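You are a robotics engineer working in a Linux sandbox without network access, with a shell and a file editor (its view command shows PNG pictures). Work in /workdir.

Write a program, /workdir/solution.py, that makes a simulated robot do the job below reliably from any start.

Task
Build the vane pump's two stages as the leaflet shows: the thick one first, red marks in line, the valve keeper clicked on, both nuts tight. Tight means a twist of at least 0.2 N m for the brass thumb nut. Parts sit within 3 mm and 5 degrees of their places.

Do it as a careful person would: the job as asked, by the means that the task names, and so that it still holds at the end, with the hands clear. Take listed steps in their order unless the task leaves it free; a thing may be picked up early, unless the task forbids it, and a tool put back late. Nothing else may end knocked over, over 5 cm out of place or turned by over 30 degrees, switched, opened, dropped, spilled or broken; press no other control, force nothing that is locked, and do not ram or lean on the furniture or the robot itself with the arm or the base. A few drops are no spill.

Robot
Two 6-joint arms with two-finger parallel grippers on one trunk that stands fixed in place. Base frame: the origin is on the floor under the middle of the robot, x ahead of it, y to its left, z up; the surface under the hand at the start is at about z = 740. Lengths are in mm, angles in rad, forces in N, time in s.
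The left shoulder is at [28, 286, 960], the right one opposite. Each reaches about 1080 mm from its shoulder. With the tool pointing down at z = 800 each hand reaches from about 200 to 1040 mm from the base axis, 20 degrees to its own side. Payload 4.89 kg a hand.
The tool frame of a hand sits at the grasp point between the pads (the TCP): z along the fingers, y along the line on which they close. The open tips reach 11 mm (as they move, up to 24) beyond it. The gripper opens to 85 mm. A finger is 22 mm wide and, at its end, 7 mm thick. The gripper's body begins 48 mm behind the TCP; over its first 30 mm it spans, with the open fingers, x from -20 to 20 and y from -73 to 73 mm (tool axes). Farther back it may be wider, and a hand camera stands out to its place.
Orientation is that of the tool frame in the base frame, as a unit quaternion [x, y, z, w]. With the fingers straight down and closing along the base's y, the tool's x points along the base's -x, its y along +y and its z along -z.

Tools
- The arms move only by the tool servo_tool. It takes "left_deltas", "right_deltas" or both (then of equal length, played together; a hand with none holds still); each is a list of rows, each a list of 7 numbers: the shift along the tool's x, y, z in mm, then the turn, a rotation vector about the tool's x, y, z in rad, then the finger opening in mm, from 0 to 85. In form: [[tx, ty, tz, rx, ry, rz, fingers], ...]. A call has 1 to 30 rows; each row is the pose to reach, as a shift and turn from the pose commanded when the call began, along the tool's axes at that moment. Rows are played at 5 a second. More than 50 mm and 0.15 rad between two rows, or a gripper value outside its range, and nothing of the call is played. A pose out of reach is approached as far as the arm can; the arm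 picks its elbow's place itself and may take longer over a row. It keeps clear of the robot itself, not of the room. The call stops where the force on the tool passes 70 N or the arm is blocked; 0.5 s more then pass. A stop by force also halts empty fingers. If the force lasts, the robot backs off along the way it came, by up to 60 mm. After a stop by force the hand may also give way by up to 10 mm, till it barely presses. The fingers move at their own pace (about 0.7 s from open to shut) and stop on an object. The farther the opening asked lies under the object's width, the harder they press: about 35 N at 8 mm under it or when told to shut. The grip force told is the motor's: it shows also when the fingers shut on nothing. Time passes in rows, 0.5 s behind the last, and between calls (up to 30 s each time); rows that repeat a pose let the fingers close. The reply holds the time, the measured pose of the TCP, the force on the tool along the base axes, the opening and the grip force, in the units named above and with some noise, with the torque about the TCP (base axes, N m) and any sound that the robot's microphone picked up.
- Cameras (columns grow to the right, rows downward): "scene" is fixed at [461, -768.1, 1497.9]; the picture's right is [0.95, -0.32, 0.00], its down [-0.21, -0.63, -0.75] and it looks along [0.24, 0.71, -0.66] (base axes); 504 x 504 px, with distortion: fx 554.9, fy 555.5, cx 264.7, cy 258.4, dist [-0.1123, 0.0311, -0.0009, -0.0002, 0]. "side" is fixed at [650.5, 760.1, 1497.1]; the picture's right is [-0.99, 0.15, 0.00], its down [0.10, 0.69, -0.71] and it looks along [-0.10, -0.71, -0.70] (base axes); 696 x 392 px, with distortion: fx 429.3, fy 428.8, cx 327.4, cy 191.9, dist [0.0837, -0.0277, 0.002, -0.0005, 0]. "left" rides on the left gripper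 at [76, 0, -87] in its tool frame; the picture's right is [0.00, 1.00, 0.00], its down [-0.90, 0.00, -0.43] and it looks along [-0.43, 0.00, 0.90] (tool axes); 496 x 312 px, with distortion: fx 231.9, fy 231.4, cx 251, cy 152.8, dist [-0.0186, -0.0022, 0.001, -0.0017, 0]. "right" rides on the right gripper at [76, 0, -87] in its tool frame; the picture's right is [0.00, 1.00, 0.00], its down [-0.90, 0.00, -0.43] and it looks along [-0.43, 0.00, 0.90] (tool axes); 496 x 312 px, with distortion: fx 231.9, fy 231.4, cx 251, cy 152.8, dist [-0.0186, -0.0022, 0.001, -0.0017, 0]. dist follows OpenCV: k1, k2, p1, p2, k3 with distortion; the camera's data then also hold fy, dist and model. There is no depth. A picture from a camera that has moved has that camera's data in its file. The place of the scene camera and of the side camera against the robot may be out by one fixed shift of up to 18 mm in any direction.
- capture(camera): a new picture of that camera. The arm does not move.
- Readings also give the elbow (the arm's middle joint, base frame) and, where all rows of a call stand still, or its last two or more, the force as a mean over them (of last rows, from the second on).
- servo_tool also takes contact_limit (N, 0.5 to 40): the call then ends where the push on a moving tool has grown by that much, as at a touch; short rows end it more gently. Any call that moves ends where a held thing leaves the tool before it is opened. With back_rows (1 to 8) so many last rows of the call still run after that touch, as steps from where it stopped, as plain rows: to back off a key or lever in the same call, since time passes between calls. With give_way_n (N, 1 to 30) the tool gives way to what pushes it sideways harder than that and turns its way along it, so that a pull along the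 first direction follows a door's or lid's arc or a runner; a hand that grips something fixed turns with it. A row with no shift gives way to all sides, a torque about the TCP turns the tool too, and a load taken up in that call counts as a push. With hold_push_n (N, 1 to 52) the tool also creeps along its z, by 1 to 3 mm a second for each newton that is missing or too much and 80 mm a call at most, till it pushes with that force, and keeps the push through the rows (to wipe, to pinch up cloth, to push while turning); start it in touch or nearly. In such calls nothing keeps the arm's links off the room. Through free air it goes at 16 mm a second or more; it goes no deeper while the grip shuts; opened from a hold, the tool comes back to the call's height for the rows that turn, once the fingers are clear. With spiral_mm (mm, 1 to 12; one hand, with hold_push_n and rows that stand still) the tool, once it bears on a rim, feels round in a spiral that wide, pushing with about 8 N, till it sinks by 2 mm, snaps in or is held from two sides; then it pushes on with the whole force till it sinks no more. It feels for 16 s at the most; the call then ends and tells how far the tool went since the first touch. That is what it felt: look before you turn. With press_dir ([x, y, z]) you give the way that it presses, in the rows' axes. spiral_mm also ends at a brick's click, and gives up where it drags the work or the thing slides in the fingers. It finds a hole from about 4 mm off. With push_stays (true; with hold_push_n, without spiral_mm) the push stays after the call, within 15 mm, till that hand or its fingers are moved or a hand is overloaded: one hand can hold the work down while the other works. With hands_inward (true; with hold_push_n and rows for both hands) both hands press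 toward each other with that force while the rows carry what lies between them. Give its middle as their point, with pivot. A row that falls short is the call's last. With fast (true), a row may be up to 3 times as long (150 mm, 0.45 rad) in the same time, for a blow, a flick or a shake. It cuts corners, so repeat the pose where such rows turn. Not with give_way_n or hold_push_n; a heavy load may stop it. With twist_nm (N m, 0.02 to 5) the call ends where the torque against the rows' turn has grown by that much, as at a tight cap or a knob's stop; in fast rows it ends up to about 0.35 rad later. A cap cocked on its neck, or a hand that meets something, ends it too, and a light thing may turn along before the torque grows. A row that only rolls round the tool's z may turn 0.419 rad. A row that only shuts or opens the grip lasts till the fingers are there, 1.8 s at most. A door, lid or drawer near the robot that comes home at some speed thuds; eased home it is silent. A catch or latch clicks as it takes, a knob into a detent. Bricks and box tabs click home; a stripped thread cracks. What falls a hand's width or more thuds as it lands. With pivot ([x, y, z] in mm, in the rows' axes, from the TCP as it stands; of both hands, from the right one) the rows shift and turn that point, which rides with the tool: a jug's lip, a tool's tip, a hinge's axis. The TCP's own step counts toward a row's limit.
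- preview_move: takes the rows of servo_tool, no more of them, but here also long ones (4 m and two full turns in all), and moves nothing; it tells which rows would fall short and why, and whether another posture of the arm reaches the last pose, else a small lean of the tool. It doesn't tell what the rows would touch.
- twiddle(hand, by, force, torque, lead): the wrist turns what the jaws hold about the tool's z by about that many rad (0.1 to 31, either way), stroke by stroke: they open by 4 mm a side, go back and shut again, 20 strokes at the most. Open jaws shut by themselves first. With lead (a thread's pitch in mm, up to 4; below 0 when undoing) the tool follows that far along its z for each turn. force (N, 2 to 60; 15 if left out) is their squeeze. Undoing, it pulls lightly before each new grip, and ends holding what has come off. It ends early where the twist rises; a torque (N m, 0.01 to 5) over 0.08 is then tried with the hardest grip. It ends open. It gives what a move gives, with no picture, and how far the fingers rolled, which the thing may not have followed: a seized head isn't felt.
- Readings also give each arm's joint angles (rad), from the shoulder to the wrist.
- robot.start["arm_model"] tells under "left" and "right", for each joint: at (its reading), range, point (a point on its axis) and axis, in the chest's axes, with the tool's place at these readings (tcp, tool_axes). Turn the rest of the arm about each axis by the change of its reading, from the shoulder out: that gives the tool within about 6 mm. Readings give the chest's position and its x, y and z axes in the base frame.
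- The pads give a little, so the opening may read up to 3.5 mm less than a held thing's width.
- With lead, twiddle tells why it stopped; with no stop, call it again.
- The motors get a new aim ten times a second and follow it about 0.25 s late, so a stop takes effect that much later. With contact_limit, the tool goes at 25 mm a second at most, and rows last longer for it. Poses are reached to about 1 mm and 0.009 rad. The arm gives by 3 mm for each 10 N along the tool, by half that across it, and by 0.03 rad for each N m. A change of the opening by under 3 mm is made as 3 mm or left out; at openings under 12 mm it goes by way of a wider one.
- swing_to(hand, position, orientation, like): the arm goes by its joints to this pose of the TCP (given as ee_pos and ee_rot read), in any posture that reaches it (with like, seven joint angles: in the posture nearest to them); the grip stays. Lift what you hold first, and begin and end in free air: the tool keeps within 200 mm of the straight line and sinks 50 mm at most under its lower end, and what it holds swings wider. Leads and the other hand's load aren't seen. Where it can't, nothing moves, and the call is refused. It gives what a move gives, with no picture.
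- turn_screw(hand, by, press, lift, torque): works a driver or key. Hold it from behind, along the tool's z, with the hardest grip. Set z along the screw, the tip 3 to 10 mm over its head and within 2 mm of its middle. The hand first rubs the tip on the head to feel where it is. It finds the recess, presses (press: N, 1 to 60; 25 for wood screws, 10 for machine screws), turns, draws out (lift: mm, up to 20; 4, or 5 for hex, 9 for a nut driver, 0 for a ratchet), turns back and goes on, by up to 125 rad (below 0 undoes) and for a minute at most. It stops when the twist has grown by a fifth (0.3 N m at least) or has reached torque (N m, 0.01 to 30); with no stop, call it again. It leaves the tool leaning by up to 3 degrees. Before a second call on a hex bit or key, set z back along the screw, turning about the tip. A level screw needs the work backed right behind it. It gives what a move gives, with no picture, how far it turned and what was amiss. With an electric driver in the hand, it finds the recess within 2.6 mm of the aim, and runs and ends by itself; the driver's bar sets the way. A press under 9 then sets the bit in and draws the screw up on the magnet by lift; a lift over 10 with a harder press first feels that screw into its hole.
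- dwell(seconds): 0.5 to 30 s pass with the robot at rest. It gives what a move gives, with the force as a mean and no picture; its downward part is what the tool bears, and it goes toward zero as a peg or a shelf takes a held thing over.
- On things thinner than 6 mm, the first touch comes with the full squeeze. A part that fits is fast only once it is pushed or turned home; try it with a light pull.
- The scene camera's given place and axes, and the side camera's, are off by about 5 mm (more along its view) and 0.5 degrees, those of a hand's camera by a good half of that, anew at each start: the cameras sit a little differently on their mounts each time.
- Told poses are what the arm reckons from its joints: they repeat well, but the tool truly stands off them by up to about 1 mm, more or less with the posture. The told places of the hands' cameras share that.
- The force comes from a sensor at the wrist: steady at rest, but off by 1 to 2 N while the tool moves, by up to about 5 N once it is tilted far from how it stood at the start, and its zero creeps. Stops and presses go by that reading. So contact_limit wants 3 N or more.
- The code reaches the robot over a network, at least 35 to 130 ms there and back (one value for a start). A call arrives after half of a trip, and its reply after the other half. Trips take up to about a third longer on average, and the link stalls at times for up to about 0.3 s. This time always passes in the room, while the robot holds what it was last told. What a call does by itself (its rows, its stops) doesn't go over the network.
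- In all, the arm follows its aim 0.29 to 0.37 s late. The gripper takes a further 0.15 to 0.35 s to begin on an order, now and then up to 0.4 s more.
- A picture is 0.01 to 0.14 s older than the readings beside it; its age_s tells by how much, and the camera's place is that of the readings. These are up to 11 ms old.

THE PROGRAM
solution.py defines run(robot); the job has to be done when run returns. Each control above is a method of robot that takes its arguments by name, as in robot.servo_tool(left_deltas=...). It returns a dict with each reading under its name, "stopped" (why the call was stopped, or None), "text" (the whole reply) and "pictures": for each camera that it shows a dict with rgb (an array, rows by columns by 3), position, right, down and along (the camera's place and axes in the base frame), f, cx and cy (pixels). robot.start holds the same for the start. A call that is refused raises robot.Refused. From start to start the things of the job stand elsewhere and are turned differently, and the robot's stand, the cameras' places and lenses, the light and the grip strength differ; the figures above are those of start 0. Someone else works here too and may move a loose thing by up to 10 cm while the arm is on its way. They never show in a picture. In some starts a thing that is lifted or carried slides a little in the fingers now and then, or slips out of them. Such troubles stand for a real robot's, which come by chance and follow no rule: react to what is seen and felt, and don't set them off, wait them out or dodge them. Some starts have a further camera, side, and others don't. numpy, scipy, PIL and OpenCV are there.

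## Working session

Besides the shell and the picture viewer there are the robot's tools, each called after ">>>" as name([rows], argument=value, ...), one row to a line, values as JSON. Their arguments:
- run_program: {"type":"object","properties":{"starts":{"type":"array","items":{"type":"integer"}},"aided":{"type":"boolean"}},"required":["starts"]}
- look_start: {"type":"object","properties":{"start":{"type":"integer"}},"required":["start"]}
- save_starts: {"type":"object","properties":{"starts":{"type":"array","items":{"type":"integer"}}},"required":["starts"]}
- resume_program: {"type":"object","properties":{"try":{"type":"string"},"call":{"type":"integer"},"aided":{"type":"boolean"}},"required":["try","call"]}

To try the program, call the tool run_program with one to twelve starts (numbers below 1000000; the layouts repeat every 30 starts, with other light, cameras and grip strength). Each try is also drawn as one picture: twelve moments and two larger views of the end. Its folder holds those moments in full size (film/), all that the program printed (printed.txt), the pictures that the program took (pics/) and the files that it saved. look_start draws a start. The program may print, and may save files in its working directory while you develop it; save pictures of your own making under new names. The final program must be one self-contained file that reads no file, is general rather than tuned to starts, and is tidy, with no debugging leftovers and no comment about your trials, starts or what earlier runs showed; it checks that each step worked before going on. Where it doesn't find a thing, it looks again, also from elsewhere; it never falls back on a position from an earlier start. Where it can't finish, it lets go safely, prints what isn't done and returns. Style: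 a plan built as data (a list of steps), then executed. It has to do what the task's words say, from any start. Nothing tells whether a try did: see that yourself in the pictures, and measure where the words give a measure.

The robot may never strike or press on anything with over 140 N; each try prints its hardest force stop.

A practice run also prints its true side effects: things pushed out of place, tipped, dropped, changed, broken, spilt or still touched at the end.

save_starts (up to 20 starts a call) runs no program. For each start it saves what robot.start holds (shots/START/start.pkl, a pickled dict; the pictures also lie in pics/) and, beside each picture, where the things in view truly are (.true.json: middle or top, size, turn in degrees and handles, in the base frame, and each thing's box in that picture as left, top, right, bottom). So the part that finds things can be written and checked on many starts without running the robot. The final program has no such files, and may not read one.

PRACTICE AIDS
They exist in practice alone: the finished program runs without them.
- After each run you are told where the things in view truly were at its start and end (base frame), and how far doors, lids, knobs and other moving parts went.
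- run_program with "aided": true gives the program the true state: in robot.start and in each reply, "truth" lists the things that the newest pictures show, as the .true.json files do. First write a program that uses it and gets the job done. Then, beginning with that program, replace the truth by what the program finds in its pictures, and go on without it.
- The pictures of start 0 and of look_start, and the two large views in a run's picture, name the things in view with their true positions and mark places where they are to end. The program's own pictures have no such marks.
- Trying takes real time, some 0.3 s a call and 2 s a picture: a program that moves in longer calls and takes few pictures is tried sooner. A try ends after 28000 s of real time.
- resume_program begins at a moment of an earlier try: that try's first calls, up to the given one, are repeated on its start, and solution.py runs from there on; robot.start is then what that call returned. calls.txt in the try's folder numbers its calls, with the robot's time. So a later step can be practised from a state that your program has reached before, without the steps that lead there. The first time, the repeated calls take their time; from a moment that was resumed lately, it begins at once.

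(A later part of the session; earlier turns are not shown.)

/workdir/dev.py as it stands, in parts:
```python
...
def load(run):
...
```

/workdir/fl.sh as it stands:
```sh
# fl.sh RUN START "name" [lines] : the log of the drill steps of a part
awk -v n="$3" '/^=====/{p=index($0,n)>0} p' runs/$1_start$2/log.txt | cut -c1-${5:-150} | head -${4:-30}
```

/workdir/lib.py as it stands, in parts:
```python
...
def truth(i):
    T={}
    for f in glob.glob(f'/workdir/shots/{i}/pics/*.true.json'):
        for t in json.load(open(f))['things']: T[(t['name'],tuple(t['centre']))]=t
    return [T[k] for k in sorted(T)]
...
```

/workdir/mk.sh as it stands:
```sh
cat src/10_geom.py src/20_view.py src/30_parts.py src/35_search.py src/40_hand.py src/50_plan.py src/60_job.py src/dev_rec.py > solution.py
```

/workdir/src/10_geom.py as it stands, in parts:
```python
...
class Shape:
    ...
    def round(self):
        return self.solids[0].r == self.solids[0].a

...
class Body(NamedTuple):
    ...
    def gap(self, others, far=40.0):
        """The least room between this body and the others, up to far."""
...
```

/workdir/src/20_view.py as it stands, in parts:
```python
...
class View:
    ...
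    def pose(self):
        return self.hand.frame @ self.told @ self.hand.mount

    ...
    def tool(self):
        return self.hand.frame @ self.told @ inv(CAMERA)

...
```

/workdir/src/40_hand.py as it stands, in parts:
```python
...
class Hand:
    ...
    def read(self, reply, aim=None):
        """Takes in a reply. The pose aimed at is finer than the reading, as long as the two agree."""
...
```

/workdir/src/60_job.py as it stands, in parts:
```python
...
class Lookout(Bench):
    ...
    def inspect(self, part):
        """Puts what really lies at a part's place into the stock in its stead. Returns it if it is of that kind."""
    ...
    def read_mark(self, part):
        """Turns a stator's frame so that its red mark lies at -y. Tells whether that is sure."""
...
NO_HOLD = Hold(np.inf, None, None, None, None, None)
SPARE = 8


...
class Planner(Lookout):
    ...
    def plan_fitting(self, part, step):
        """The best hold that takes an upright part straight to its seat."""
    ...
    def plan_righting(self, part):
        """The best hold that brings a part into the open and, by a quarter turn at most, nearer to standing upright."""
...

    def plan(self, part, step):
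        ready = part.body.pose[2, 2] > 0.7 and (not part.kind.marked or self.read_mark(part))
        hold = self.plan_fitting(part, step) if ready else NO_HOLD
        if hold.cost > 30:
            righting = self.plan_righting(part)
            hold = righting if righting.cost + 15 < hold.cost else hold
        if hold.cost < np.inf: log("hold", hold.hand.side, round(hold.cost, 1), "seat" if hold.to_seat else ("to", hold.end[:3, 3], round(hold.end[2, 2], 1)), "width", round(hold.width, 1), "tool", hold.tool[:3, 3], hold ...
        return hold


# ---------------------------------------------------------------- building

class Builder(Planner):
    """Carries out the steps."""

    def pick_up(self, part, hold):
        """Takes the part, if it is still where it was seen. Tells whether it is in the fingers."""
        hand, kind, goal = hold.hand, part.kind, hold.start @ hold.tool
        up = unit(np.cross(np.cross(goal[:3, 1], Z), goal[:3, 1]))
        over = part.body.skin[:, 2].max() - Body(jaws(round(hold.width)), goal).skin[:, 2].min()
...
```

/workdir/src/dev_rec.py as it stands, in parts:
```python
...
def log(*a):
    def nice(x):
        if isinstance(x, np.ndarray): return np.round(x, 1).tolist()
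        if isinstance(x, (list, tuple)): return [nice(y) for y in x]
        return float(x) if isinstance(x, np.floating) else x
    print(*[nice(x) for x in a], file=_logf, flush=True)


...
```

```bash
cd /workdir; echo A; sh fl.sh 023 25 "middle plate" 80; echo B; sh fl.sh 023 2 "thick rotor" 60; echo C; sh fl.sh 023 29 "thin rotor" 40
```

```text
A
===== middle plate call 271
inspect middle plate 0.65 0 [435.2, 372.3, 746.2] lead 0.65 TRUE [-1.2, -0.3, -1.2] yaw 0 tilt 0
hold left 3.1 seat width 58 tool [0.0, -0.0, 21.7] [-0.0, 0.0, -1.0]
hover 0.69 [0.2, 0.1, 0.0]
grip 58.0 dz -0.2 29.8 [-0.4, 0.2, 1.2]
gauge [0.0, 0.1, 0.2] [-0.0, 0.0, -0.0] 0.67 TRUE [-1.1, 0.0, -1.3] yaw 0 tilt 0
DROP row 4 of 17 tilt 0.0
SLIPPED [496.0, 234.0, 820.6]
seek False [[[470.5, 290.0, 745.7], 0.57, 0]] ['TRUE', [[[470.0, 290.0, 745.0], 0]]]
inspect middle plate 0.63 0 [470.9, 289.7, 745.9] lead 0.63 TRUE [-0.9, 0.3, -0.9] yaw 0 tilt 0
hold left 140.0 seat width 58 tool [29.7, -0.0, 24.4] [-0.39, 0.0, -0.92]
hover 0.8 [0.4, 0.6, 0.0]
descent stopped [0.3, -0.8, 5.9] [0.4, 0.2, 0.0]
inspect middle plate 0.65 0 [470.7, 289.7, 745.8] lead 0.65 TRUE [-0.7, 0.3, -0.8] yaw 0 tilt 0
hold left 116.6 seat width 58 tool [18.1, -0.0, 25.5] [0.2, 0.0, -0.98]
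hover 0.63 [0.2, 0.3, 0.0]
descent stopped [0.2, 0.3, 11.0] [-1.4, -0.6, 2.4]
inspect middle plate 0.65 0 [470.8, 289.8, 745.9] lead 0.65 TRUE [-0.8, 0.2, -0.9] yaw 0 tilt 0
hold left 138.5 seat width 58 tool [29.7, 0.0, 24.4] [-0.39, 0.0, -0.92]
hover 0.51 [-0.0, 0.6, 0.0]
descent stopped [0.3, -0.6, 4.8] [0.8, 0.2, 0.5]
inspect middle plate 0.65 0 [470.8, 289.8, 746.0] lead 0.65 TRUE [-0.8, 0.2, -1.0] yaw 0 tilt 0
hold left 118.3 seat width 58 tool [18.1, 0.0, 25.5] [0.2, 0.0, -0.98]
hover 0.67 [-0.1, -0.3, 0.0]
descent stopped [0.9, -0.1, 10.8] [-1.7, -0.5, 2.0]
inspect middle plate 0.62 0 [470.7, 289.7, 746.0] lead 0.62 TRUE [-0.7, 0.3, -1.0] yaw 0 tilt 0
hold left 135.8 seat width 58 tool [18.1, -0.0, 25.5] [0.2, 0.0, -0.98]
hover 0.62 [0.1, -0.1, 0.0]
descent stopped [0.5, -0.0, 10.9] [-1.1, -0.4, 2.5]
inspect middle plate 0.61 0 [471.0, 289.7, 745.8] lead 0.61 TRUE [-1.0, 0.3, -0.8] yaw 0 tilt 0
hold left 160.6 seat width 58 tool [25.9, -0.0, 23.5] [-0.2, 0.0, -0.98]
NO HOLD
seek False [] ['TRUE', [[[470.0, 290.0, 745.0], 0]]]
seek True [[[470.6, 290.1, 745.6], 0.64, 0]] ['TRUE', [[[470.0, 290.0, 745.0], 0]]]
inspect middle plate 0.62 0 [470.9, 289.7, 746.0] lead 0.62 TRUE [-0.9, 0.3, -1.0] yaw 0 tilt 0
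hold left 139.7 seat width 58 tool [29.7, -0.0, 24.4] [-0.39, 0.0, -0.92]
hover 0.78 [0.2, 0.5, 0.0]
descent stopped [0.2, -0.2, 4.4] [-0.3, 0.3, 0.0]
inspect middle plate 0.62 0 [470.8, 289.6, 746.0] lead 0.62 TRUE [-0.8, 0.4, -1.0] yaw 0 tilt 0
hold left 116.8 seat width 58 tool [18.1, -0.0, 25.5] [0.2, 0.0, -0.98]
hover 0.64 [0.1, 0.1, 0.0]
descent stopped [0.0, 0.1, 10.7] [-0.5, -0.1, 0.3]
inspect middle plate 0.62 0 [470.9, 289.6, 745.9] lead 0.62 TRUE [-0.9, 0.4, -0.9] yaw 0 tilt 0
hold left 141.4 seat width 58 tool [29.7, 0.0, 24.4] [-0.39, 0.0, -0.92]
hover 0.54 [0.2, 0.5, 0.0]
grip 58.0 dz 0.0 28.7 [0.9, 0.1, 1.0]
gauge [-0.1, -0.0, 0.3] [-0.0, 1.3, -0.1] 0.69 TRUE [-0.6, -0.2, -0.5] yaw 0 tilt 0
gauge [-0.2, 0.1, 0.3] [-0.0, -1.0, -0.1] 0.68 TRUE [-0.4, 0.3, -0.9] yaw 0 tilt 2
lower True [-0.3, -0.8, 9.4] [0.3, 0.6, -1.3] []
spiral [1.2, -0.2, 0.6] [0.7, 1.0, 2.9] : it sank and bears again, or is held from
placed 2 [-0.1, -0.1, 0.8] 0.6 TRUE [-0.1, -0.1, 0.0] yaw 1 tilt 0
B
===== thick rotor call 161
inspect thick rotor 0.75 0 [618.6, 172.3, 753.0] lead 0.6 TRUE [0.4, -0.3, -0.0] yaw 180 tilt 0
hold left 3.5 seat width 35.5 tool [-0.0, 0.0, 40.5] [0.0, 0.0, -1.0]
hover 0.74 [-0.1, 0.5, 0.0]
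grip 35.2 dz -0.2 30.5 [0.7, 0.0, 1.5]
gauge [-0.0, -0.0, -0.3] [0.0, 0.0, -0.0] 0.61 TRUE [0.6, -1.1, -0.4] yaw 180 tilt 0
DROP row 1 of 29 tilt 0.0
SLIPPED [623.8, 171.6, 913.9]
seek False [[[768.8, 110.5, 767.9], 0.37, 90], [[368.2, 607.2, 757.9], 0.37, 90], [[367.3, 562.7, 757.9], 0.34, 90]] ['TRUE', [[[619.0, 172.0, 753.0],
inspect thick rotor 0.14 90 [766.7, 135.0, 767.9] lead 0.07 TRUE [-147.7, 37.0, -14.9] yaw 50 tilt 0
inspect thick rotor 0.45 71 [370.5, 600.6, 749.6] lead 0.28 TRUE [248.5, -428.6, 3.4] yaw 178 tilt 0
NO HOLD
inspect thick rotor 0.17 90 [370.3, 569.3, 758.0] lead 0.04 TRUE [248.7, -397.3, -5.0] yaw 177 tilt 0
inspect thick rotor 0.1 90 [370.6, 569.5, 758.4] closer 3 0.02 TRUE [248.4, -397.5, -5.4] yaw 178 tilt 0
seek False [[[368.2, 643.9, 757.9], 0.35, 90], [[943.1, -528.5, 757.9], 0.25, 90], [[1027.0, 536.3, 757.9], 0.17, 90], [[618.5, 172.7, 753.0], 0.12, 0
inspect thick rotor 0.34 72 [369.5, 634.2, 751.4] lead 0.17 TRUE [249.5, -462.2, 1.6] yaw 177 tilt 0
hold left -4.1 ['to', [669.5, 360.5, 740.0], 1.0] width 35.8 tool [0.1, 15.2, 26.6] [-0.0, -0.74, -0.67]
hover 0.12 [-3.2, 0.7, 0.0]
inspect thick rotor 0.44 72 [369.5, 638.7, 751.4] lead 0.37 TRUE [249.5, -466.7, 1.6] yaw 178 tilt 0
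hold left -2.6 ['to', [669.5, 360.5, 740.0], 1.0] width 35.8 tool [0.1, 17.2, 24.0] [-0.0, -0.84, -0.55]
hover 0.01 [0.8, -2.1, 0.0]
inspect thick rotor 0.43 72 [369.7, 631.8, 751.4] lead 0.32 TRUE [249.3, -459.8, 1.6] yaw 178 tilt 0
hold left -2.6 ['to', [669.5, 360.5, 740.0], 1.0] width 35.8 tool [0.1, 17.2, 24.0] [-0.0, -0.84, -0.55]
hover 0.0 [0.1, -1.9, 0.0]
inspect thick rotor 0.44 72 [369.5, 631.9, 751.4] lead 0.36 TRUE [249.5, -459.9, 1.6] yaw 178 tilt 0
hold left -2.3 ['to', [669.5, 360.5, 740.0], 1.0] width 35.8 tool [0.0, 12.8, 28.8] [-0.0, -0.62, -0.78]
hover 0.1 [1.3, 3.0, 0.0]
inspect thick rotor 0.45 72 [369.6, 626.4, 751.4] lead 0.35 TRUE [249.4, -454.4, 1.6] yaw 178 tilt 0
hold left -4.1 ['to', [669.5, 360.5, 740.0], 1.0] width 35.8 tool [0.1, 15.2, 26.6] [-0.0, -0.74, -0.67]
hover 0.13 [-3.5, -0.2, 0.0]
inspect thick rotor 0.43 72 [369.8, 621.1, 751.4] lead 0.35 TRUE [249.2, -449.1, 1.6] yaw 178 tilt 0
hold left -4.1 ['to', [669.5, 360.5, 740.0], 1.0] width 35.8 tool [0.1, 15.2, 26.6] [-0.0, -0.74, -0.67]
NO HOLD
seek False [[[941.9, -528.3, 757.9], 0.12, 90]] ['TRUE', [[[619.0, 172.0, 753.0], 0]]]
inspect thick rotor 0.19 90 [923.9, -550.3, 757.7] lead 0.11 TRUE [-304.9, 722.3, -4.7] yaw -170 tilt 0
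seek True [[[618.7, 172.8, 752.7], 0.59, 0], [[597.9, -504.2, 757.9], 0.32, 90]] ['TRUE', [[[619.0, 172.0, 753.0], 0]]]
inspect thick rotor 0.74 0 [618.5, 172.6, 753.4] lead 0.54 TRUE [0.5, -0.6, -0.4] yaw 180 tilt 0
hold left 3.5 seat width 35.5 tool [-0.0, 0.0, 40.5] [0.0, 0.0, -1.0]
hover 0.73 [-0.0, 0.2, 0.0]
grip 35.2 dz 0.2 32.5 [1.2, -0.3, 1.4]
gauge [-0.4, 0.0, -0.0] [0.0, 0.1, -0.1] 0.58 TRUE [1.0, -1.3, -0.1] yaw -180 tilt 0
gauge [-0.0, -0.1, 0.1] [-0.0, 0.1, -0.0] 0.58 TRUE [0.6, 0.4, -0.6] yaw -179 tilt 0
lower False [0.3, -0.0, -0.1] [0.7, -0.7, -0.2] []
placed 2 [0.4, -0.1, -0.0] 0.78 TRUE [1.0, -0.5, 0.2] yaw 180 tilt 0
C
===== thin rotor call 350
inspect thin rotor 0.7 0 [455.0, 170.7, 749.5] lead 0.58 TRUE [-0.0, 0.3, -0.5] yaw -180 tilt 0
hold left 3.1 seat width 35.5 tool [-0.0, 0.0, 32.5] [0.0, 0.0, -1.0]
hover 0.68 [0.3, 0.1, 0.0]
grip 35.2 dz -0.2 27.5 [-0.2, 0.2, 0.8]
gauge [-0.2, 0.0, 0.4] [0.0, 0.1, 0.0] 0.58 TRUE [-0.6, 0.0, -0.0] yaw 0 tilt 0
DROP row 3 of 15 tilt 0.0
SLIPPED [527.1, 153.3, 871.8]
seek False [[[703.8, 113.9, 757.9], 0.68, 90], [[570.3, 148.5, 749.8], 0.39, 0], [[864.7, -508.6, 757.9], 0.17, 90]] ['TRUE', [[[570.0, 148.0, 753.0],
inspect thin rotor 0.36 90 [704.9, 119.7, 757.7] lead 0.31 TRUE [-30.9, 0.3, 23.3] yaw 174 tilt 0
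NO HOLD
inspect thin rotor 0.74 0 [570.1, 147.2, 752.9] lead 0.57 TRUE [-0.1, 0.8, 0.1] yaw -180 tilt 3
hold right 4.0 seat width 35.5 tool [-0.0, 0.0, 32.5] [0.0, 0.0, -1.0]
hover 0.68 [0.2, -0.9, 0.0]
grip 35.2 dz 0.6 28.1 [0.7, 0.1, 1.6]
gauge [0.4, 0.1, -0.6] [0.0, -0.2, -0.0] 0.62 TRUE [-0.3, 1.4, 0.3] yaw 0 tilt 2
gauge [0.1, 0.2, 0.1] [0.0, 1.1, 0.0] 0.56 TRUE [0.5, -0.6, -0.4] yaw 0 tilt 2
lower False [0.4, 0.3, 0.2] [0.2, 0.2, -0.6] []
placed 2 [0.5, 0.1, 0.2] 0.79 TRUE [0.6, 0.3, 0.2] yaw 0 tilt 0
```

```bash
cd /workdir; cat film.py t30.py t29.py t39.py lib.py dev.py | head -220; ls runs | tail -20; df -h /workdir | tail -1
```

```text
# film.py RUN lo hi [size] [scale] [cols]: the captures between two calls, around the noted part
import sys, numpy as np, solution as S, cv2, pickle, os
from dev import *
run=sys.argv[1]; lo,hi=int(sys.argv[2]),int(sys.argv[3]); size=int(sys.argv[4]) if len(sys.argv)>4 else 130; sc=float(sys.argv[5]) if len(sys.argv)>5 else 2; cols=int(sys.argv[6]) if len(sys.argv)>6 else 5
job,V=views_of(run); ims=[]; note=None
for v in V:
    note=v.note or note
    if lo<=v.n<=hi and note and (len(sys.argv)<8 or note['label'] in sys.argv[7].split(',')):
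        k=[k for k in S.KINDS if k.name==note['name']][0]
        b=[S.Body(k.shape,note['pose'] if 'pose' in note else v.tool@note['H'])] if 'pose' in note or 'H' in note else []
        im=overlay(v,b if os.environ.get('O') else [],size,sc,ctr=v.project(b[0].middle) if b else np.array([248,156]),gain=np.clip(120/np.median(v.rgb),1,2.5))
        cv2.putText(im,f"{v.n} {note['label']}",(2,12),0,.45,(255,255,0),1); ims.append(im)
save('film',grid(ims[:20],cols))
import sys, numpy as np
from dev import *
R=load(sys.argv[1]); k=0; out=[]
for n,kw,r in R[1:]:
    if n=='note': out.append((k,'note',kw['label'],kw.get('name'))); continue
    k+=1
    side='left' if 'left_deltas' in kw or kw.get('camera')=='left' or kw.get('hand')=='left' else 'right'
    rows=kw.get(side+'_deltas')
    out.append((k,n,side,len(rows) if rows else '',np.round(rows[-1],2).tolist() if rows else '',r.get(side+'_ee_pos'),(r.get('stopped') or '')[:90],[l[:150] for l in r.get('text','').split('\n') if 'short' in l or 'reach' in l]))
lo,hi=int(sys.argv[2]),int(sys.argv[3])
for o in out:
    if lo<=o[0]<=hi: print(*o)
import numpy as np, solution as S, time
from solution import *
from dev import *
R=load('020_start22'); job=Builder(Fake(R[0][2])); D=load_set('020_start22'); job.pump=D['job'].pump; job.leaflet=D['job'].leaflet; job.holders=D['job'].holders
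S.log=lambda *a:None
x,y=job.pump.pose[:2,3]
for k in (SHORT_VANE,LONG_VANE,VALVE,KEEPER,SLEEVE,NUT,STRAINER,THIN_ROTOR,THIN_STATOR):
    step=[s for s in PLAN if s.kind==k][0]
    for rest,_ in rests(k)[1:]:
        if rest[1,2]>0.01 and not k.reversible: continue
        o=[]
        for yaw in (0,1,2,3.3,5):
            part=Part(k,Body(k.shape,placed(x-30,y-210,740,yaw)@rest),.6); job.stock=[part]; t=time.time()
            h=job.plan(part,step); T=h.start@h.tool; E=h.end@h.tool
            o.append(f"{h.cost:.0f}/{'S' if h.to_seat else round(h.end[2,2],1)}/{np.degrees(np.arccos(-T[2,2])):.0f}>{np.degrees(np.arccos(-E[2,2])):.0f}")
        print(k.name,tilt_of(part.body),'w%.0f'%h.width,' '.join(o),'%.1fs'%(time.time()-t))
import numpy as np, solution as S, time
from dev import *
D=load_set('021_start18'); job=D['job']; R=load('021_start18')
job.hands=[S.Hand(Fake(R[0][2]),s) for s in('left','right')]; job.busy=job.hands[0]
c=[c for c in D['cases'] if c['label']=='inspect'][0]; t0=time.time()
for v in c['views']: v.overlook([job.pump]); v.overlook([])
print('overlook',time.time()-t0)
for kind,idx in ((S.END_PLATE,1),(S.THIN_STATOR,1),(S.THICK_STATOR,1)):
    body=S.Body(kind.shape,S.placed(520,250,740,0.7)@S.rests(kind)[idx][0])
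    for k in range(4):
        t0=time.time(); h=job.plan_righting(S.Part(kind,body,0.5)); print(kind.name,S.tilt_of(body),round(h.cost,1),h.width and round(h.width,1),h.end is not None and (h.end[2,2].round(2),round(np.ptp(S.Body(kind.shape,h.end).skin[:,2]))),round(time.time()-t0,1))
        if h.end is None or abs(h.end[2,2])>0.99 and (kind.reversible or h.end[2,2]>0): break
        body=S.Body(kind.shape,h.end)
import numpy as np, cv2, pickle, json, glob
from scipy.spatial.transform import Rotation as Rot
class Cam:
    def __init__(s,p):
        s.rgb=p.get('rgb'); s.pos=np.array(p['position'],float)
        s.R=np.array([p['right'],p['down'],p['along']],float)
        s.K=np.array([[p['f'],0,p['cx']],[0,p.get('fy',p['f']),p['cy']],[0,0,1.]])
        s.d=np.array(p.get('dist',[0]*5),float)
    def proj(s,P):
        P=np.asarray(P,float); q=(P-s.pos)@s.R.T
        x=q[...,0]/q[...,2]; y=q[...,1]/q[...,2]; r=x*x+y*y
        k1,k2,p1,p2,k3=s.d; g=1+k1*r+k2*r*r+k3*r**3
        xd=x*g+2*p1*x*y+p2*(r+2*x*x); yd=y*g+p1*(r+2*y*y)+2*p2*x*y
        return np.stack([s.K[0,0]*xd+s.K[0,2],s.K[1,1]*yd+s.K[1,2]],-1)
    def ray(s,uv):
        uv=np.asarray(uv,float); n=cv2.undistortPoints(uv.reshape(-1,1,2),s.K,s.d).reshape(-1,2)
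        d=np.c_[n,np.ones(len(n))]@s.R
        return d.reshape(uv.shape[:-1]+(3,))
    def onz(s,uv,z):
        d=s.ray(uv); return s.pos+d*((z-s.pos[2])/d[...,2:3])
def tri(obs):
    A=np.zeros((3,3));b=np.zeros(3)
    for c,uv in obs:
        d=c.ray(uv); d/=np.linalg.norm(d); M=np.eye(3)-np.outer(d,d); A+=M;b+=M@c.pos
    return np.linalg.solve(A,b)
def start(i): return pickle.load(open(f'/workdir/shots/{i}/start.pkl','rb'))
def truth(i):
    T={}
    for f in glob.glob(f'/workdir/shots/{i}/pics/*.true.json'):
        for t in json.load(open(f))['things']: T[(t['name'],tuple(t['centre']))]=t
    return [T[k] for k in sorted(T)]
def loadcam(png):
    p=json.load(open(png[:-4]+'.json')); p['rgb']=cv2.imread(png)[...,::-1].copy(); return Cam(p)
def ortho(c,x0,x1,y0,y1,z,s=2,interp=cv2.INTER_CUBIC):
    X,Y=np.meshgrid(np.arange(x1,x0,-1/s),np.arange(y1,y0,-1/s),indexing='ij')
    uv=c.proj(np.stack([X,Y,np.full_like(X,z)],-1)).astype(np.float32)
    return cv2.remap(c.rgb,uv[...,0],uv[...,1],interp)
def save(n,rgb,s=1):
    if s!=1: rgb=cv2.resize(rgb,None,fx=s,fy=s,interpolation=cv2.INTER_CUBIC)
    cv2.imwrite(f'/workdir/v/{n}.png',rgb[...,::-1] if rgb.ndim==3 else rgb)
def pk(run,name):
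    r=pickle.load(open(f'/workdir/runs/{run}/{name}.pkl','rb')); c=Cam(list(r['pictures'].values())[0]); c.r=r; return c
def crop(c,w,h,s,cx=251,cy=153):
    return cv2.resize(c.rgb[max(0,cy-h//2):cy+h//2,max(0,cx-w//2):cx+w//2],None,fx=s,fy=s,interpolation=cv2.INTER_CUBIC)
def grid(ims,n):
    H=max(i.shape[0] for i in ims); W=max(i.shape[1] for i in ims)
    ims=[np.pad(i if i.ndim==3 else np.dstack([i]*3),((0,H-i.shape[0]),(0,W-i.shape[1]),(0,0))) for i in ims]
    ims+= [ims[0]*0]*(-len(ims)%n)
    return np.vstack([np.hstack(ims[k:k+n]) for k in range(0,len(ims),n)])
def patch(c,ctr,yaw,z,hx,hy,s=6,gridmm=0,gain=None):
    """rectified view in the part's frame: columns = part x, rows = -part y"""
    u=np.arange(-hx,hx+1e-6,1/s); v=np.arange(hy,-hy-1e-6,-1/s); U,V=np.meshgrid(u,v)
    cs,sn=np.cos(yaw),np.sin(yaw)
    P=np.stack([ctr[0]+cs*U-sn*V,ctr[1]+sn*U+cs*V,np.full_like(U,z)],-1)
    uv=c.proj(P).astype(np.float32); im=cv2.remap(c.rgb,uv[...,0],uv[...,1],cv2.INTER_CUBIC)
    if gain: im=np.clip(im.astype(float)*gain,0,255).astype(np.uint8)
    if gridmm:
        o=im.copy()
        for x in np.arange(-(hx//gridmm)*gridmm,hx+.1,gridmm): cv2.line(o,(int(round((x+hx)*s)),0),(int(round((x+hx)*s)),9999),(255,0,0) if x==0 else (0,255,255),1)
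        for y in np.arange(-(hy//gridmm)*gridmm,hy+.1,gridmm): cv2.line(o,(0,int(round((hy-y)*s))),(9999,int(round((hy-y)*s))),(255,0,0) if y==0 else (0,255,255),1)
        im=cv2.addWeighted(im,.7,o,.3,0)
    return im
import pickle, cv2, numpy as np, glob
from lib import grid, save
def load(run):
    run=(glob.glob(f'/workdir/runs/{run}')+glob.glob(f'/workdir/runs/{run}*'))[0]; out=[]
    with open(run+'/rec.pkl','rb') as f:
        while True:
            try: n,kw,r=pickle.load(f)
            except (EOFError,pickle.UnpicklingError): break
            for p in r.get('pictures',{}).values(): p['rgb']=cv2.imdecode(p['rgb'],1)
            out.append((n,kw,r))
    return out
class Fake:
    def __init__(s,start): s.start=start
def overlay(v,bodies,size=110,s=3,ctr=None,others=(),gain=1):
    im=cv2.resize(np.clip(v.rgb*float(gain),0,255).astype(np.uint8),None,fx=s,fy=s,interpolation=cv2.INTER_CUBIC)
    for b,col in zip(bodies,[(255,0,0),(0,255,0),(0,255,255)]*20):
        for u,w in v.project(v.edges(b,others)[0]): cv2.circle(im,(int(((u+.5)*s-.5)*8),int(((w+.5)*s-.5)*8)),6,col,-1,cv2.LINE_AA,3)
    c=v.project(bodies[0].middle) if ctr is None else ctr
    return cv2.getRectSubPix(im,(int(size*s),int(size*s)),(float(c[0]*s),float(c[1]*s)))

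def dataset(run):
    """hands, calibration views, survey views"""
    import solution as S
    R=load(run); st=R[0][2]
    H={s:S.Hand(Fake(st),s) for s in('left','right')}
    first=[S.View(H[s],st['pictures'][s]) for s in H]
    V={'calib':[],'survey':[]}; T={}; lab=None
    for n,kw,r in R[1:]:
        if n=='note': lab=kw['label']
        elif n=='capture': V.setdefault(lab,[]).append(S.View(H[kw['camera']],r['pictures'][kw['camera']]))
        elif n=='servo_tool':
            for h in H.values(): h.read(r)
        for t in r.get('truth',[]): T[(t['name'],tuple(t['centre']))]=t
    return H,first,V,list(T.values())

def surveys():
    C=pickle.load(open('/workdir/calib.pkl','rb'))
    for run in sorted({k[0] for k in C}):
        H,first,V,T=dataset(run)
        for s,h in H.items(): h.mount,h.frame,pump=C[run,s]
        yield run,H,first,V,T,pump

def noted(run):
    """(note, view) pairs with the hands calibrated as in the run"""
    import solution as S
    R=load(run); H={s:S.Hand(Fake(R[0][2]),s) for s in('left','right')}
    out=[]; note=None; cal={'left':[],'right':[]}; job=S.Builder(Fake(R[0][2])); job.hands=list(H.values()); job.find_pump()
    for n,kw,r in R[1:]:
        if n=='note': note=kw
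        elif n=='capture':
            h=H[kw['camera']]; v=S.View(h,r['pictures'][h.side]); v.truth=r.get('truth',[]); cal[h.side].append(v)
            if len(cal[h.side])==5:
                it=iter(cal[h.side]); job.look_from=lambda *a: next(it); job.calibrate(h,h.side=='right')
            if note: out.append((note,v)); note=None
        else:
            for h in H.values(): h.read(r)
    return job,out

def views_of(run):
    """job (calibrated as in the run) and every view, with its call number and truth"""
    import solution as S
    R=load(run); H={s:S.Hand(Fake(R[0][2]),s) for s in('left','right')}
    out=[]; note=None; cal={'left':[],'right':[]}; job=S.Builder(Fake(R[0][2])); job.hands=list(H.values()); job.find_pump(); k=0
    for n,kw,r in R[1:]:
        if n=='note': note=kw; continue
        k+=1
        if n=='capture':
            h=H[kw['camera']]; v=S.View(h,r['pictures'][h.side]); v.truth=r.get('truth',[]); v.n=k; v.note=note; note=None; cal[h.side].append(v); out.append(v)
            if len(cal[h.side])==5:
                it=iter(cal[h.side]); job.look_from=lambda *a: next(it); job.calibrate(h,h.side=='right')
        else:
            for h in H.values(): h.read(r)
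    return job,out

class _H: pass
def load_set(run):
    import solution as S
    D=pickle.load(open(f'/workdir/sets/{run}.pkl','rb')); H={}
    for s,(m,f) in D['hands'].items(): H[s]=_H(); H[s].mount,H[s].frame,H[s].side=m,f,s
    def un(p):
        v=S.View.__new__(S.View); v.__dict__.update(p); v.hand=H[p['side']]; v.rgb=cv2.imdecode(p['rgb'],1); return v
    for c in D['cases']: c['views']=[un(p) for p in c['views']]; c['kind']=[k for k in S.KINDS if k.name==c['name']][0]
    D['first']=[un(p) for p in D['first']]
    job=S.Builder.__new__(S.Builder); job.pump=S.Body(S.PUMP.shape,D['pump']); job.leaflet=S.Body(S.LEAFLET,D['leaflet'])
    job.holders=[S.Body(S.VANE_BLOCK.shape,p) for p in D['block']]; job.fitted=[]; job.stock=[]; job.blanks=[]; job.misses=[]
    D['job']=job
    return D
def all_sets(pat):
    for f in sorted(glob.glob(f'/workdir/sets/{pat}*.pkl')): yield load_set(f.split('/')[-1][:-4])
def true_near(c,p,r=12):
    T=[t for t in c['truth'] if np.linalg.norm(np.array(t['centre'])-p)<r]
    return min(T,key=lambda t:np.linalg.norm(np.array(t['centre'])-p)) if T else None
020_start21
020_start22
021_start15
021_start17
021_start18
021_start20
021_start21
021_start22
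022_start15
022_start23
022_start24
022_start25
022_start27
022_start28
023_start1
023_start15
023_start2
023_start25
023_start29
023_start3
/dev/vda        252G  7.9G   74G  10% /
```

```bash
cd /workdir; sh mk.sh; python film.py 023_start25 285 345 200 1.5 4 inspect,around,hover 2>&1 | tail -3; cat > t41.py <<'E'
import sys, numpy as np
from dev import *
R=load(sys.argv[1]); lo=int(sys.argv[2]); k=0
for n,kw,r in R[1:]:
    if n=='note': continue
    k+=1
    if k>=lo and r.get('truth') and n=='capture':
        for t in r['truth']: print(t['name'],t['centre'],t.get('yaw'),t.get('tilt'),t.get('size'))
        break
E
python t41.py 023_start25 305
```

```text
thick stator [570.0, 70.0, 781.0] -90.0 0 [92.0, 58.0, 26.0]
thick rotor [573.0, 70.0, 781.0] -91.0 0 [35.0, 35.0, 26.0]
long vane [574.0, 85.0, 781.0] 90.0 0 [12.0, 5.0, 25.0]
long vane [573.0, 56.0, 781.0] 86.0 0 [12.0, 5.0, 25.0]
thin stator [546.0, 264.0, 749.0] -11.0 0 [92.0, 58.0, 18.0]
thin rotor [551.0, 367.0, 749.0] 115.0 0 [35.0, 35.0, 18.0]
short vane [567.0, -379.0, 749.0] -155.0 0 [12.0, 5.0, 17.0]
short vane [355.0, -243.0, 749.0] 120.0 0 [12.0, 5.0, 17.0]
black middle plate [470.0, 290.0, 745.0] -117.0 0 [92.0, 58.0, 10.0]
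silver end plate [413.0, 146.0, 755.0] -34.0 0 [92.0, 58.0, 30.0]
exhaust valve [446.0, -13.0, 745.0] -103.0 0 [19.0, 19.0, 11.0]
inlet strainer [372.0, -35.0, 755.0] 151.0 0 [22.0, 21.0, 30.0]
blue oil baffle [608.0, -200.0, 756.0] -108.0 0 [98.0, 44.0, 4.0]
spacer sleeve [422.0, -315.0, 753.0] -48.0 0 [14.0, 14.0, 26.0]
spacer sleeve [402.0, 34.0, 753.0] -170.0 0 [14.0, 14.0, 26.0]
valve keeper [536.0, -101.0, 746.0] -172.0 0 [14.0, 14.0, 12.0]
```

View /workdir/v/film.png

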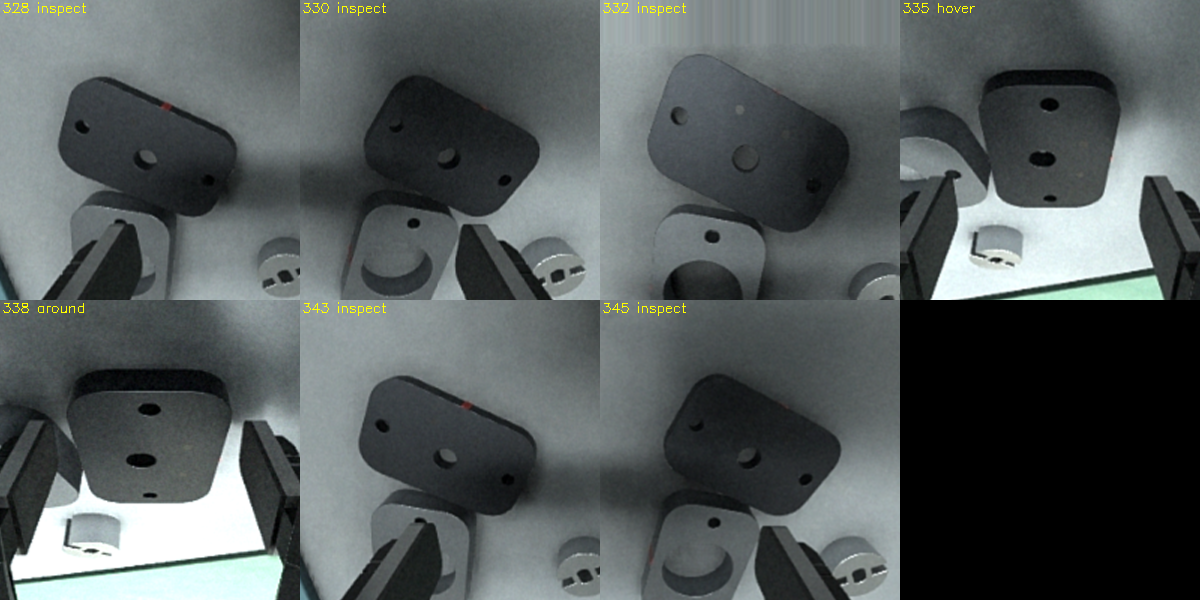

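```bash
cd /workdir; python film.py 023_start2 200 260 300 1 4 inspect,hover 2>&1 | tail -3; python - <<'E'
import pickle,glob,numpy as np
from lib import truth
for i in range(30):
    T=truth(i)
    if not T: continue
    P=np.array([t['centre'] for t in T if 'leaflet' not in t['name']]); 
    b=[t for t in T if 'pump' in t['name'] or 'base' in t['name']]
    print(i,P.min(0)[:2],P.max(0)[:2],[(t['name'],t['centre']) for t in b][:1])
print(sorted({t['name'] for t in truth(0)}))
E
```

```text
0 [ 483. -395.] [808. 375.] []
1 [ 489. -429.] [813. 375.] []
2 [ 541. -274.] [909. 474.] []
3 [ 403. -371.] [756. 412.] []
4 [ 416. -270.] [806. 465.] []
5 [ 401. -418.] [717. 395.] []
6 [ 403. -336.] [773. 400.] []
7 [ 445. -327.] [801. 352.] []
8 [ 444. -418.] [778. 326.] []
9 [ 473. -416.] [791. 344.] []
10 [ 561. -342.] [960. 387.] []
11 [ 554. -415.] [913. 368.] []
12 [ 345. -330.] [667. 418.] []
13 [ 591. -313.] [911. 450.] []
14 [ 537. -208.] [842. 505.] []
15 [ 348. -258.] [677. 515.] []
16 [ 494. -322.] [865. 417.] []
17 [ 516. -304.] [900. 315.] []
18 [ 437. -376.] [781. 280.] []
19 [ 386. -425.] [723. 426.] []
20 [ 426. -323.] [812. 368.] []
21 [ 574. -378.] [909. 344.] []
22 [ 359. -266.] [667. 348.] []
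23 [ 415. -269.] [841. 394.] []
24 [ 495. -298.] [836. 442.] []
25 [ 355. -379.] [670. 372.] []
26 [ 493. -378.] [813. 278.] []
27 [ 393. -281.] [750. 453.] []
28 [ 416. -269.] [732. 353.] []
29 [ 455. -335.] [785. 463.] []
['black middle plate', 'blue oil baffle', 'exhaust valve', 'inlet strainer', 'long vane', 'short vane', 'silver end plate', 'spacer sleeve', 'thick rotor', 'thick stator', 'thin rotor', 'thin stator', 'valve keeper']
```

View /workdir/v/film.png

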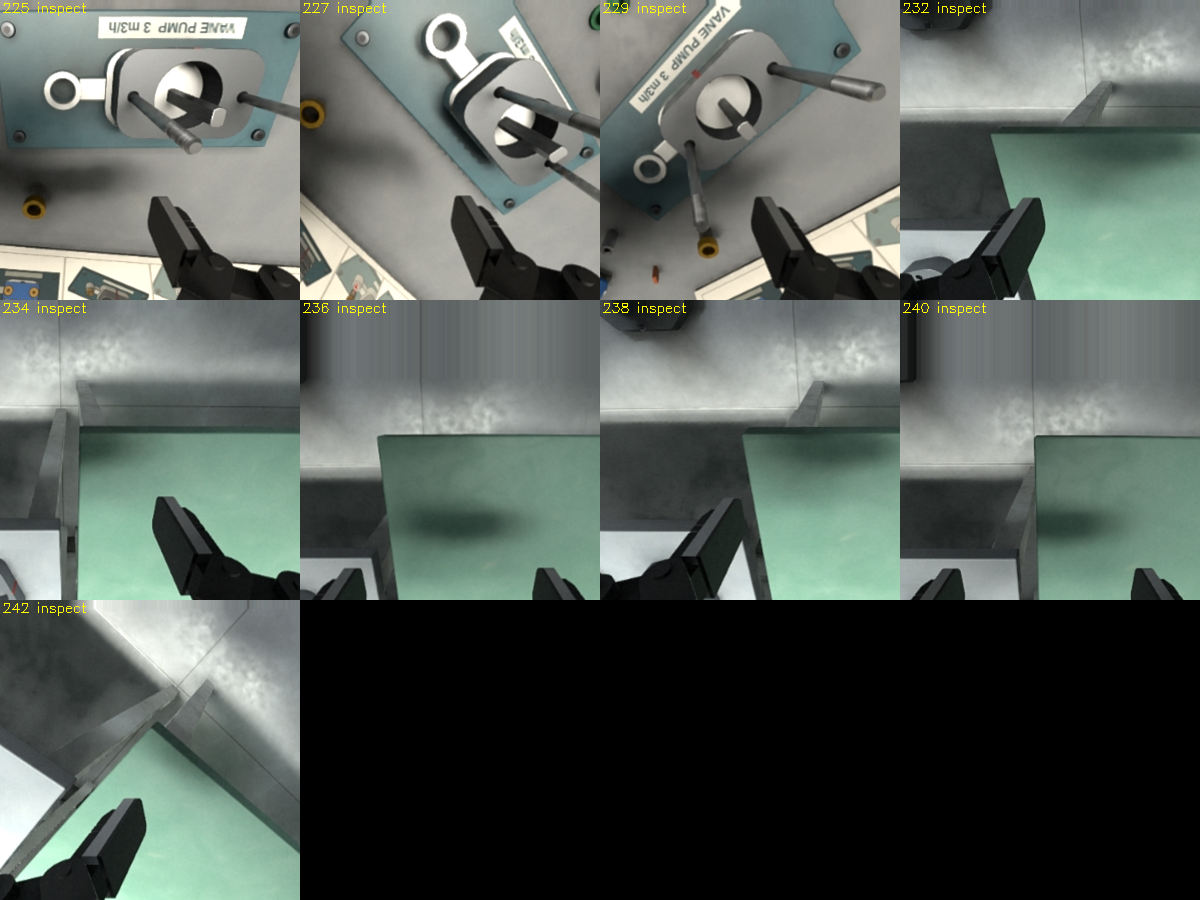

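```bash
cd /workdir; sh fl.sh 023 1 "long vane" 40 220; echo; sh fl.sh 023 15 "long vane" 40 220; head -3 runs/023_start1/log.txt runs/023_start15/log.txt | cut -c1-200
```

```text
===== long vane call 114
inspect long vane 0.55 0 [586.4, -236.6, 760.6] lead 0.12 TRUE [-0.4, -0.4, 0.4] yaw -179 tilt 0
hold right 3.8 seat width 5 tool [2.3, -0.0, 41.9] [0.03, 0.0, -1.0]
hover 0.7 [-0.5, -1.0, 0.0]
grip 4.8 dz 0.3 40.4 [-0.0, 0.3, -0.4]
gauge [0.0, 0.2, -0.3] [0.0, 0.3, 0.0] 0.31 TRUE [0.2, 0.5, -0.5] yaw -180 tilt 1
  ! 131 None ['heard: thud']
DROP row 24 of 31 tilt -0.0
SLIPPED [662.6, -25.0, 931.8]
placed 2 [-0.3, -0.0, 1.0] 0.0 TRUE [-31.0, -105.3, -28.5] yaw -45 tilt 90
placed 5 [-0.5, -0.5, 1.4] 0.0 TRUE [-31.0, -105.3, -28.5] yaw -45 tilt 90
seek False [[[616.3, -158.7, 742.5], 0.35, 90]] ['TRUE', [[[643.0, -99.0, 752.0], 90], [[580.0, -277.0, 761.0], 0]]]
inspect long vane 0.55 0 [580.5, -276.1, 760.4] lead 0.08 TRUE [-0.5, -0.9, 0.6] yaw 179 tilt 0
inspect long vane 0.53 0 [580.0, -276.3, 761.4] closer 4 0.25 TRUE [-0.0, -0.7, -0.4] yaw -180 tilt 0
hold right 3.4 seat width 5 tool [2.3, -0.0, 41.9] [0.03, 0.0, -1.0]
hover 0.66 [-0.0, -0.2, 0.0]
grip 4.8 dz -0.1 40.2 [-0.2, -0.5, 0.0]
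gauge [-0.3, -0.2, 0.2] [0.0, -0.2, -0.0] 0.35 TRUE [0.2, -0.5, -1.0] yaw -180 tilt 0
gauge [-0.5, 0.0, 0.3] [0.0, -0.5, -0.0] 0.27 TRUE [-0.3, -1.4, -0.5] yaw -180 tilt 0
lower False [-0.2, 0.4, 0.1] [0.5, -0.2, 0.2] []
placed 2 [-0.3, 0.2, 0.8] 0.48 TRUE [-1.0, -1.3, 0.5] yaw 178 tilt 0
===== long vane call 216
inspect short vane 0.61 90 [618.9, -155.6, 742.7] lead 0.38 TRUE [-0.9, -0.4, -0.7] yaw -179 tilt 90
seek False [] ['TRUE', [[[643.0, -99.0, 752.0], 90], [[673.0, 5.0, 781.0], 0]]]
seek True [[[643.1, -98.9, 752.7], 0.5, 90], [[616.3, -159.0, 742.6], 0.31, 90]] ['TRUE', [[[643.0, -99.0, 752.0], 90], [[673.0, 5.0, 781.0], 0]]]
inspect long vane 0.61 90 [643.5, -98.8, 753.0] lead 0.82 TRUE [-0.5, -0.2, -1.0] yaw -179 tilt 90
hold right 3.0 ['to', [470.5, -99.4, 765.0], -1.0] width 12.0 tool [0.0, 25.0, 1.9] [-0.0, -0.87, 0.5]
hover 0.55 [-0.4, -0.3, 0.0]
grip 2.0 dz 1.8 0.0 [-1.1, 1.5, 3.7]
inspect long vane 0.65 90 [650.3, -93.0, 752.8] lead 0.9 TRUE [-0.3, -1.0, -0.8] yaw 179 tilt 90
hold right 4.3 ['to', [470.5, -99.4, 740.0], 1.0] width 12.0 tool [-0.0, 25.0, 23.1] [-0.0, -0.87, -0.5]
hover 0.71 [-0.7, 0.5, 0.0]
grip 12.4 dz -0.8 31.6 [0.1, -0.1, 0.2]
gauge [-0.2, 0.0, 0.1] [0.0, 0.4, 0.0] 0.62 TRUE [0.5, -1.0, -0.5] yaw 180 tilt 90
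down [-0.1, -1.5, -1.3] [0.5, 1.0, 4.2] stopped in row 7 (right hand): the force on the tool changed by as much as was asked; the commanded pose now lies on the row's line, as far along as the tool got
inspect long vane 0.61 0 [470.8, -99.4, 752.9] lead 0.66 TRUE [-0.8, -0.6, 0.1] yaw 180 tilt 0
hold right 2.9 seat width 5 tool [2.3, 0.0, 41.9] [0.03, 0.0, -1.0]
hover 0.6 [0.3, 0.0, 0.0]
grip 4.8 dz -0.1 40.4 [-0.0, 0.4, -0.1]
gauge [-0.1, -0.1, 0.3] [0.0, 0.3, -0.0] 0.5 TRUE [-1.5, -0.7, -0.1] yaw 0 tilt 1

===== long vane call 177
inspect long vane 0.48 0 [424.5, -15.8, 760.8] lead 0.19 TRUE [-0.5, -0.2, 0.2] yaw -180 tilt 0
hold right 4.0 seat width 5 tool [2.3, -0.0, 41.9] [0.03, 0.0, -1.0]
hover 0.62 [-0.2, -0.6, 0.0]
grip 4.8 dz 0.4 33.0 [0.2, 0.4, 1.0]
gauge [-0.0, 0.4, -0.5] [0.0, 0.1, -0.0] 0.52 TRUE [-0.1, 0.4, -0.8] yaw -180 tilt 1
  ! 193 stopped in row 1 (right hand): the held thing left the tool; the commanded pose is now the measured one []
SLIPPED [423.7, -14.4, 829.6]
seek False [] ['TRUE', [[[427.0, 24.0, 761.0], 0], [[424.0, -16.0, 761.0], 0]]]
inspect long vane 0.49 0 [427.6, 24.0, 761.0] lead 0.19 TRUE [-0.6, 0.0, 0.0] yaw -179 tilt 0
hold right 4.0 seat width 5 tool [2.3, -0.0, 41.9] [0.03, 0.0, -1.0]
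hover 0.7 [0.1, -0.5, 0.0]
grip 4.8 dz -0.5 33.4 [-0.0, 0.8, 0.4]
gauge [0.2, 0.4, -0.2] [-0.0, 0.4, -0.0] 0.52 TRUE [-0.3, 0.5, -0.7] yaw 180 tilt 1
gauge [-0.1, 0.2, 0.1] [-0.0, -0.2, -0.0] 0.58 TRUE [0.2, -1.3, -0.9] yaw 179 tilt 1
lower False [0.1, 0.1, -0.3] [-0.2, 1.0, 1.5] []
placed 2 [0.3, 0.2, 1.8] 0.44 TRUE [0.6, -0.2, 0.5] yaw -180 tilt 0
===== long vane call 255
seek False [] ['TRUE', [[[574.0, 106.0, 781.0], 0], [[424.0, -16.0, 761.0], 0]]]
seek True [[[424.0, -16.0, 760.5], 0.57, 0]] ['TRUE', [[[574.0, 106.0, 781.0], 0], [[424.0, -16.0, 761.0], 0]]]
inspect long vane 0.5 0 [424.5, -16.4, 760.8] lead 0.19 TRUE [-0.5, 0.4, 0.2] yaw -179 tilt 0
hold right 3.9 seat width 5 tool [2.3, 0.0, 41.9] [0.03, 0.0, -1.0]
hover 0.68 [-0.3, -0.5, 0.0]
grip 5.2 dz -0.2 33.4 [0.2, 0.7, 1.2]
gauge [0.1, -0.2, -0.0] [-0.0, 0.0, -0.1] 0.57 TRUE [-0.2, 0.9, 0.2] yaw 0 tilt 1
DROP row 5 of 31 tilt 0.0
SLIPPED [461.5, 20.1, 842.4]
seek False [[[435.6, -0.9, 757.2], 0.48, 90]] ['TRUE', [[[574.0, 106.0, 781.0], 0], [[436.0, -1.0, 756.0], 90]]]
inspect long vane 0.57 90 [435.9, -0.8, 757.3] lead 0.72 TRUE [0.1, -0.2, -1.3] yaw 179 tilt 90
hold right 3.4 ['to', [489.9, -149.5, 765.0], -1.0] width 12.0 tool [-0.0, 25.0, 1.9] [0.0, -0.87, 0.5]
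hover 0.63 [-0.5, -0.1, 0.0]
grip 12.4 dz -1.4 31.4 [-0.6, 0.5, -0.6]
  ! 383 stopped in row 5 (right hand): the held thing left the tool; the commanded pose is now the measured one []
SLIPPED [425.2, -5.4, 805.8]
seek False [[[446.0, -1.2, 757.2], 0.56, 90]] ['TRUE', [[[574.0, 106.0, 781.0], 0], [[447.0, -2.0, 756.0], 90]]]
inspect long vane 0.66 90 [446.3, -1.2, 757.7] lead 0.94 TRUE [0.7, -0.8, -1.7] yaw -180 tilt 90
hold right 3.1 ['to', [489.9, -149.5, 765.0], -1.0] width 12.0 tool [0.0, 25.0, 1.9] [0.0, -0.87, 0.5]
hover 0.72 [-0.5, 0.6, 0.0]
grip 12.4 dz -1.3 30.7 [-1.4, 1.0, -1.2]
gauge [-0.4, -0.1, -0.1] [0.0, 1.1, 0.0] 0.62 TRUE [1.1, -1.3, -1.7] yaw -180 tilt 90
==> runs/023_start1/log.txt <==
holders [[577.2, -295.9, 740.2], [745.2, -242.9, 740.0]] 18
===== thick stator call 54
inspect thick stator 0.77 0 [521.7, 81.1, 753.5] lead 0.66 TRUE [-0.7, -1.1, -0.5] yaw 180 tilt 0

==> runs/023_start15/log.txt <==
holders [[422.4, -35.9, 740.6], [677.2, -147.2, 740.0]] 18
===== thick stator call 54
inspect thick stator 0.74 0 [674.3, 220.6, 752.7] lead 0.62 TRUE [-0.3, -0.6, 0.3] yaw 1 tilt 0
```

```bash
cd /workdir; python - <<'E'
p='src/60_job.py'; s=open(p).read()
old=s[s.index("    def plan(self, part, step):"):s.index("# ---------------------------------------------------------------- building")]
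new='''    def plan(self, part, step):
        """The part to move next and its hold: the step's own part or, if that is hemmed in, its nearest neighbour."""
        ready = part.body.pose[2, 2] > 0.7 and (not part.kind.marked or self.read_mark(part))
        hold = self.plan_fitting(part, step) if ready else NO_HOLD
        if hold.cost > AWKWARD:
            righting = self.plan_righting(part)
            hold = righting if righting.cost + 15 < hold.cost else hold
        near = [other for other in self.stock if other is not part and part.body.gap([other.body]) < 20]
        if hold.cost > 2 * AWKWARD and near:
            neighbour = self.inspect(min(near, key=lambda other: part.body.gap([other.body])))
            clearing = self.plan_righting(neighbour) if neighbour else NO_HOLD
            log("neighbour", neighbour and neighbour.kind.name, round(clearing.cost, 1), "own", round(hold.cost, 1))
            if clearing.cost + AWKWARD < hold.cost:
                part, hold = neighbour, clearing
        if hold.cost < np.inf: log("hold", hold.hand.side, round(hold.cost, 1), "seat" if hold.to_seat else ("to", hold.end[:3, 3], round(hold.end[2, 2], 1)), "width", round(hold.width, 1), "tool", hold.tool[:3, 3], hold.tool[:3, 2].round(2).tolist())
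        return part, hold


'''
s=s.replace(old,new)
s=s.replace("SPARE = 8\n","SPARE, AWKWARD = 8, 30\n")
open(p,'w').write(s)
E
grep -n "def fit" -A42 src/60_job.py
```

```text
601:    def fit(self, step):
602-        """Brings a part to its seat. One that has moved, fallen or slipped is found and taken anew."""
603-        kind, self.blanks, self.misses = step.kind, [], []
604-        for _ in range(16):
605-            part = self.find(kind)
606-            hold = self.plan(part, step)
607-            hand = hold.hand
608-            if hold.cost == np.inf or sum(norm(miss[:2, 3] - part.body.middle[:2]) < 45 for miss in self.misses) > 4:
609-                log("NO HOLD")
610-                self.misses = []
611-                self.stock.remove(part)
612-                self.blanks.append(part.body.middle)
613-                continue
614-            try:
615-                if not self.pick_up(part, hold):
616-                    continue
617-                if not hold.to_seat:
618-                    self.put_down(hand, kind, hold.end)
619-                    continue
620-                if not self.insert(hand, step, hold.end):
621-                    self.set_aside(hand, kind)
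622-                    continue
623-            except Slipped:
624-                self.blanks = []
625-                log("SLIPPED", hand.place)
626-            place = hand.place
627-            self.let_go(hand)
628-            resting = raised(hold.end, step.short if step.finish else 0)
629-            if hold.to_seat and norm((place - hold.end[:3, 3])[:2]) < 45 and self.sits(kind, resting, 5):
630-                if step.finish:
631-                    getattr(self, step.finish)(hold, step)
632-                self.fitted.append(Body(kind.shape, hold.end))
633-                return
634-            self.seek(kind)
635-        raise Stuck(f"the {kind.name} did not go in")
636-
637-    def withdraw(self):
638-        """Sets down what a hand still holds and takes both hands away."""
639-        for hand in self.hands:
640-            with suppress(Stuck, Slipped, self.robot.Refused):
641-                if hand.held:
642-                    self.set_aside(hand, PLAN[len(self.fitted)].kind)
643-            with suppress(Slipped, self.robot.Refused):
```

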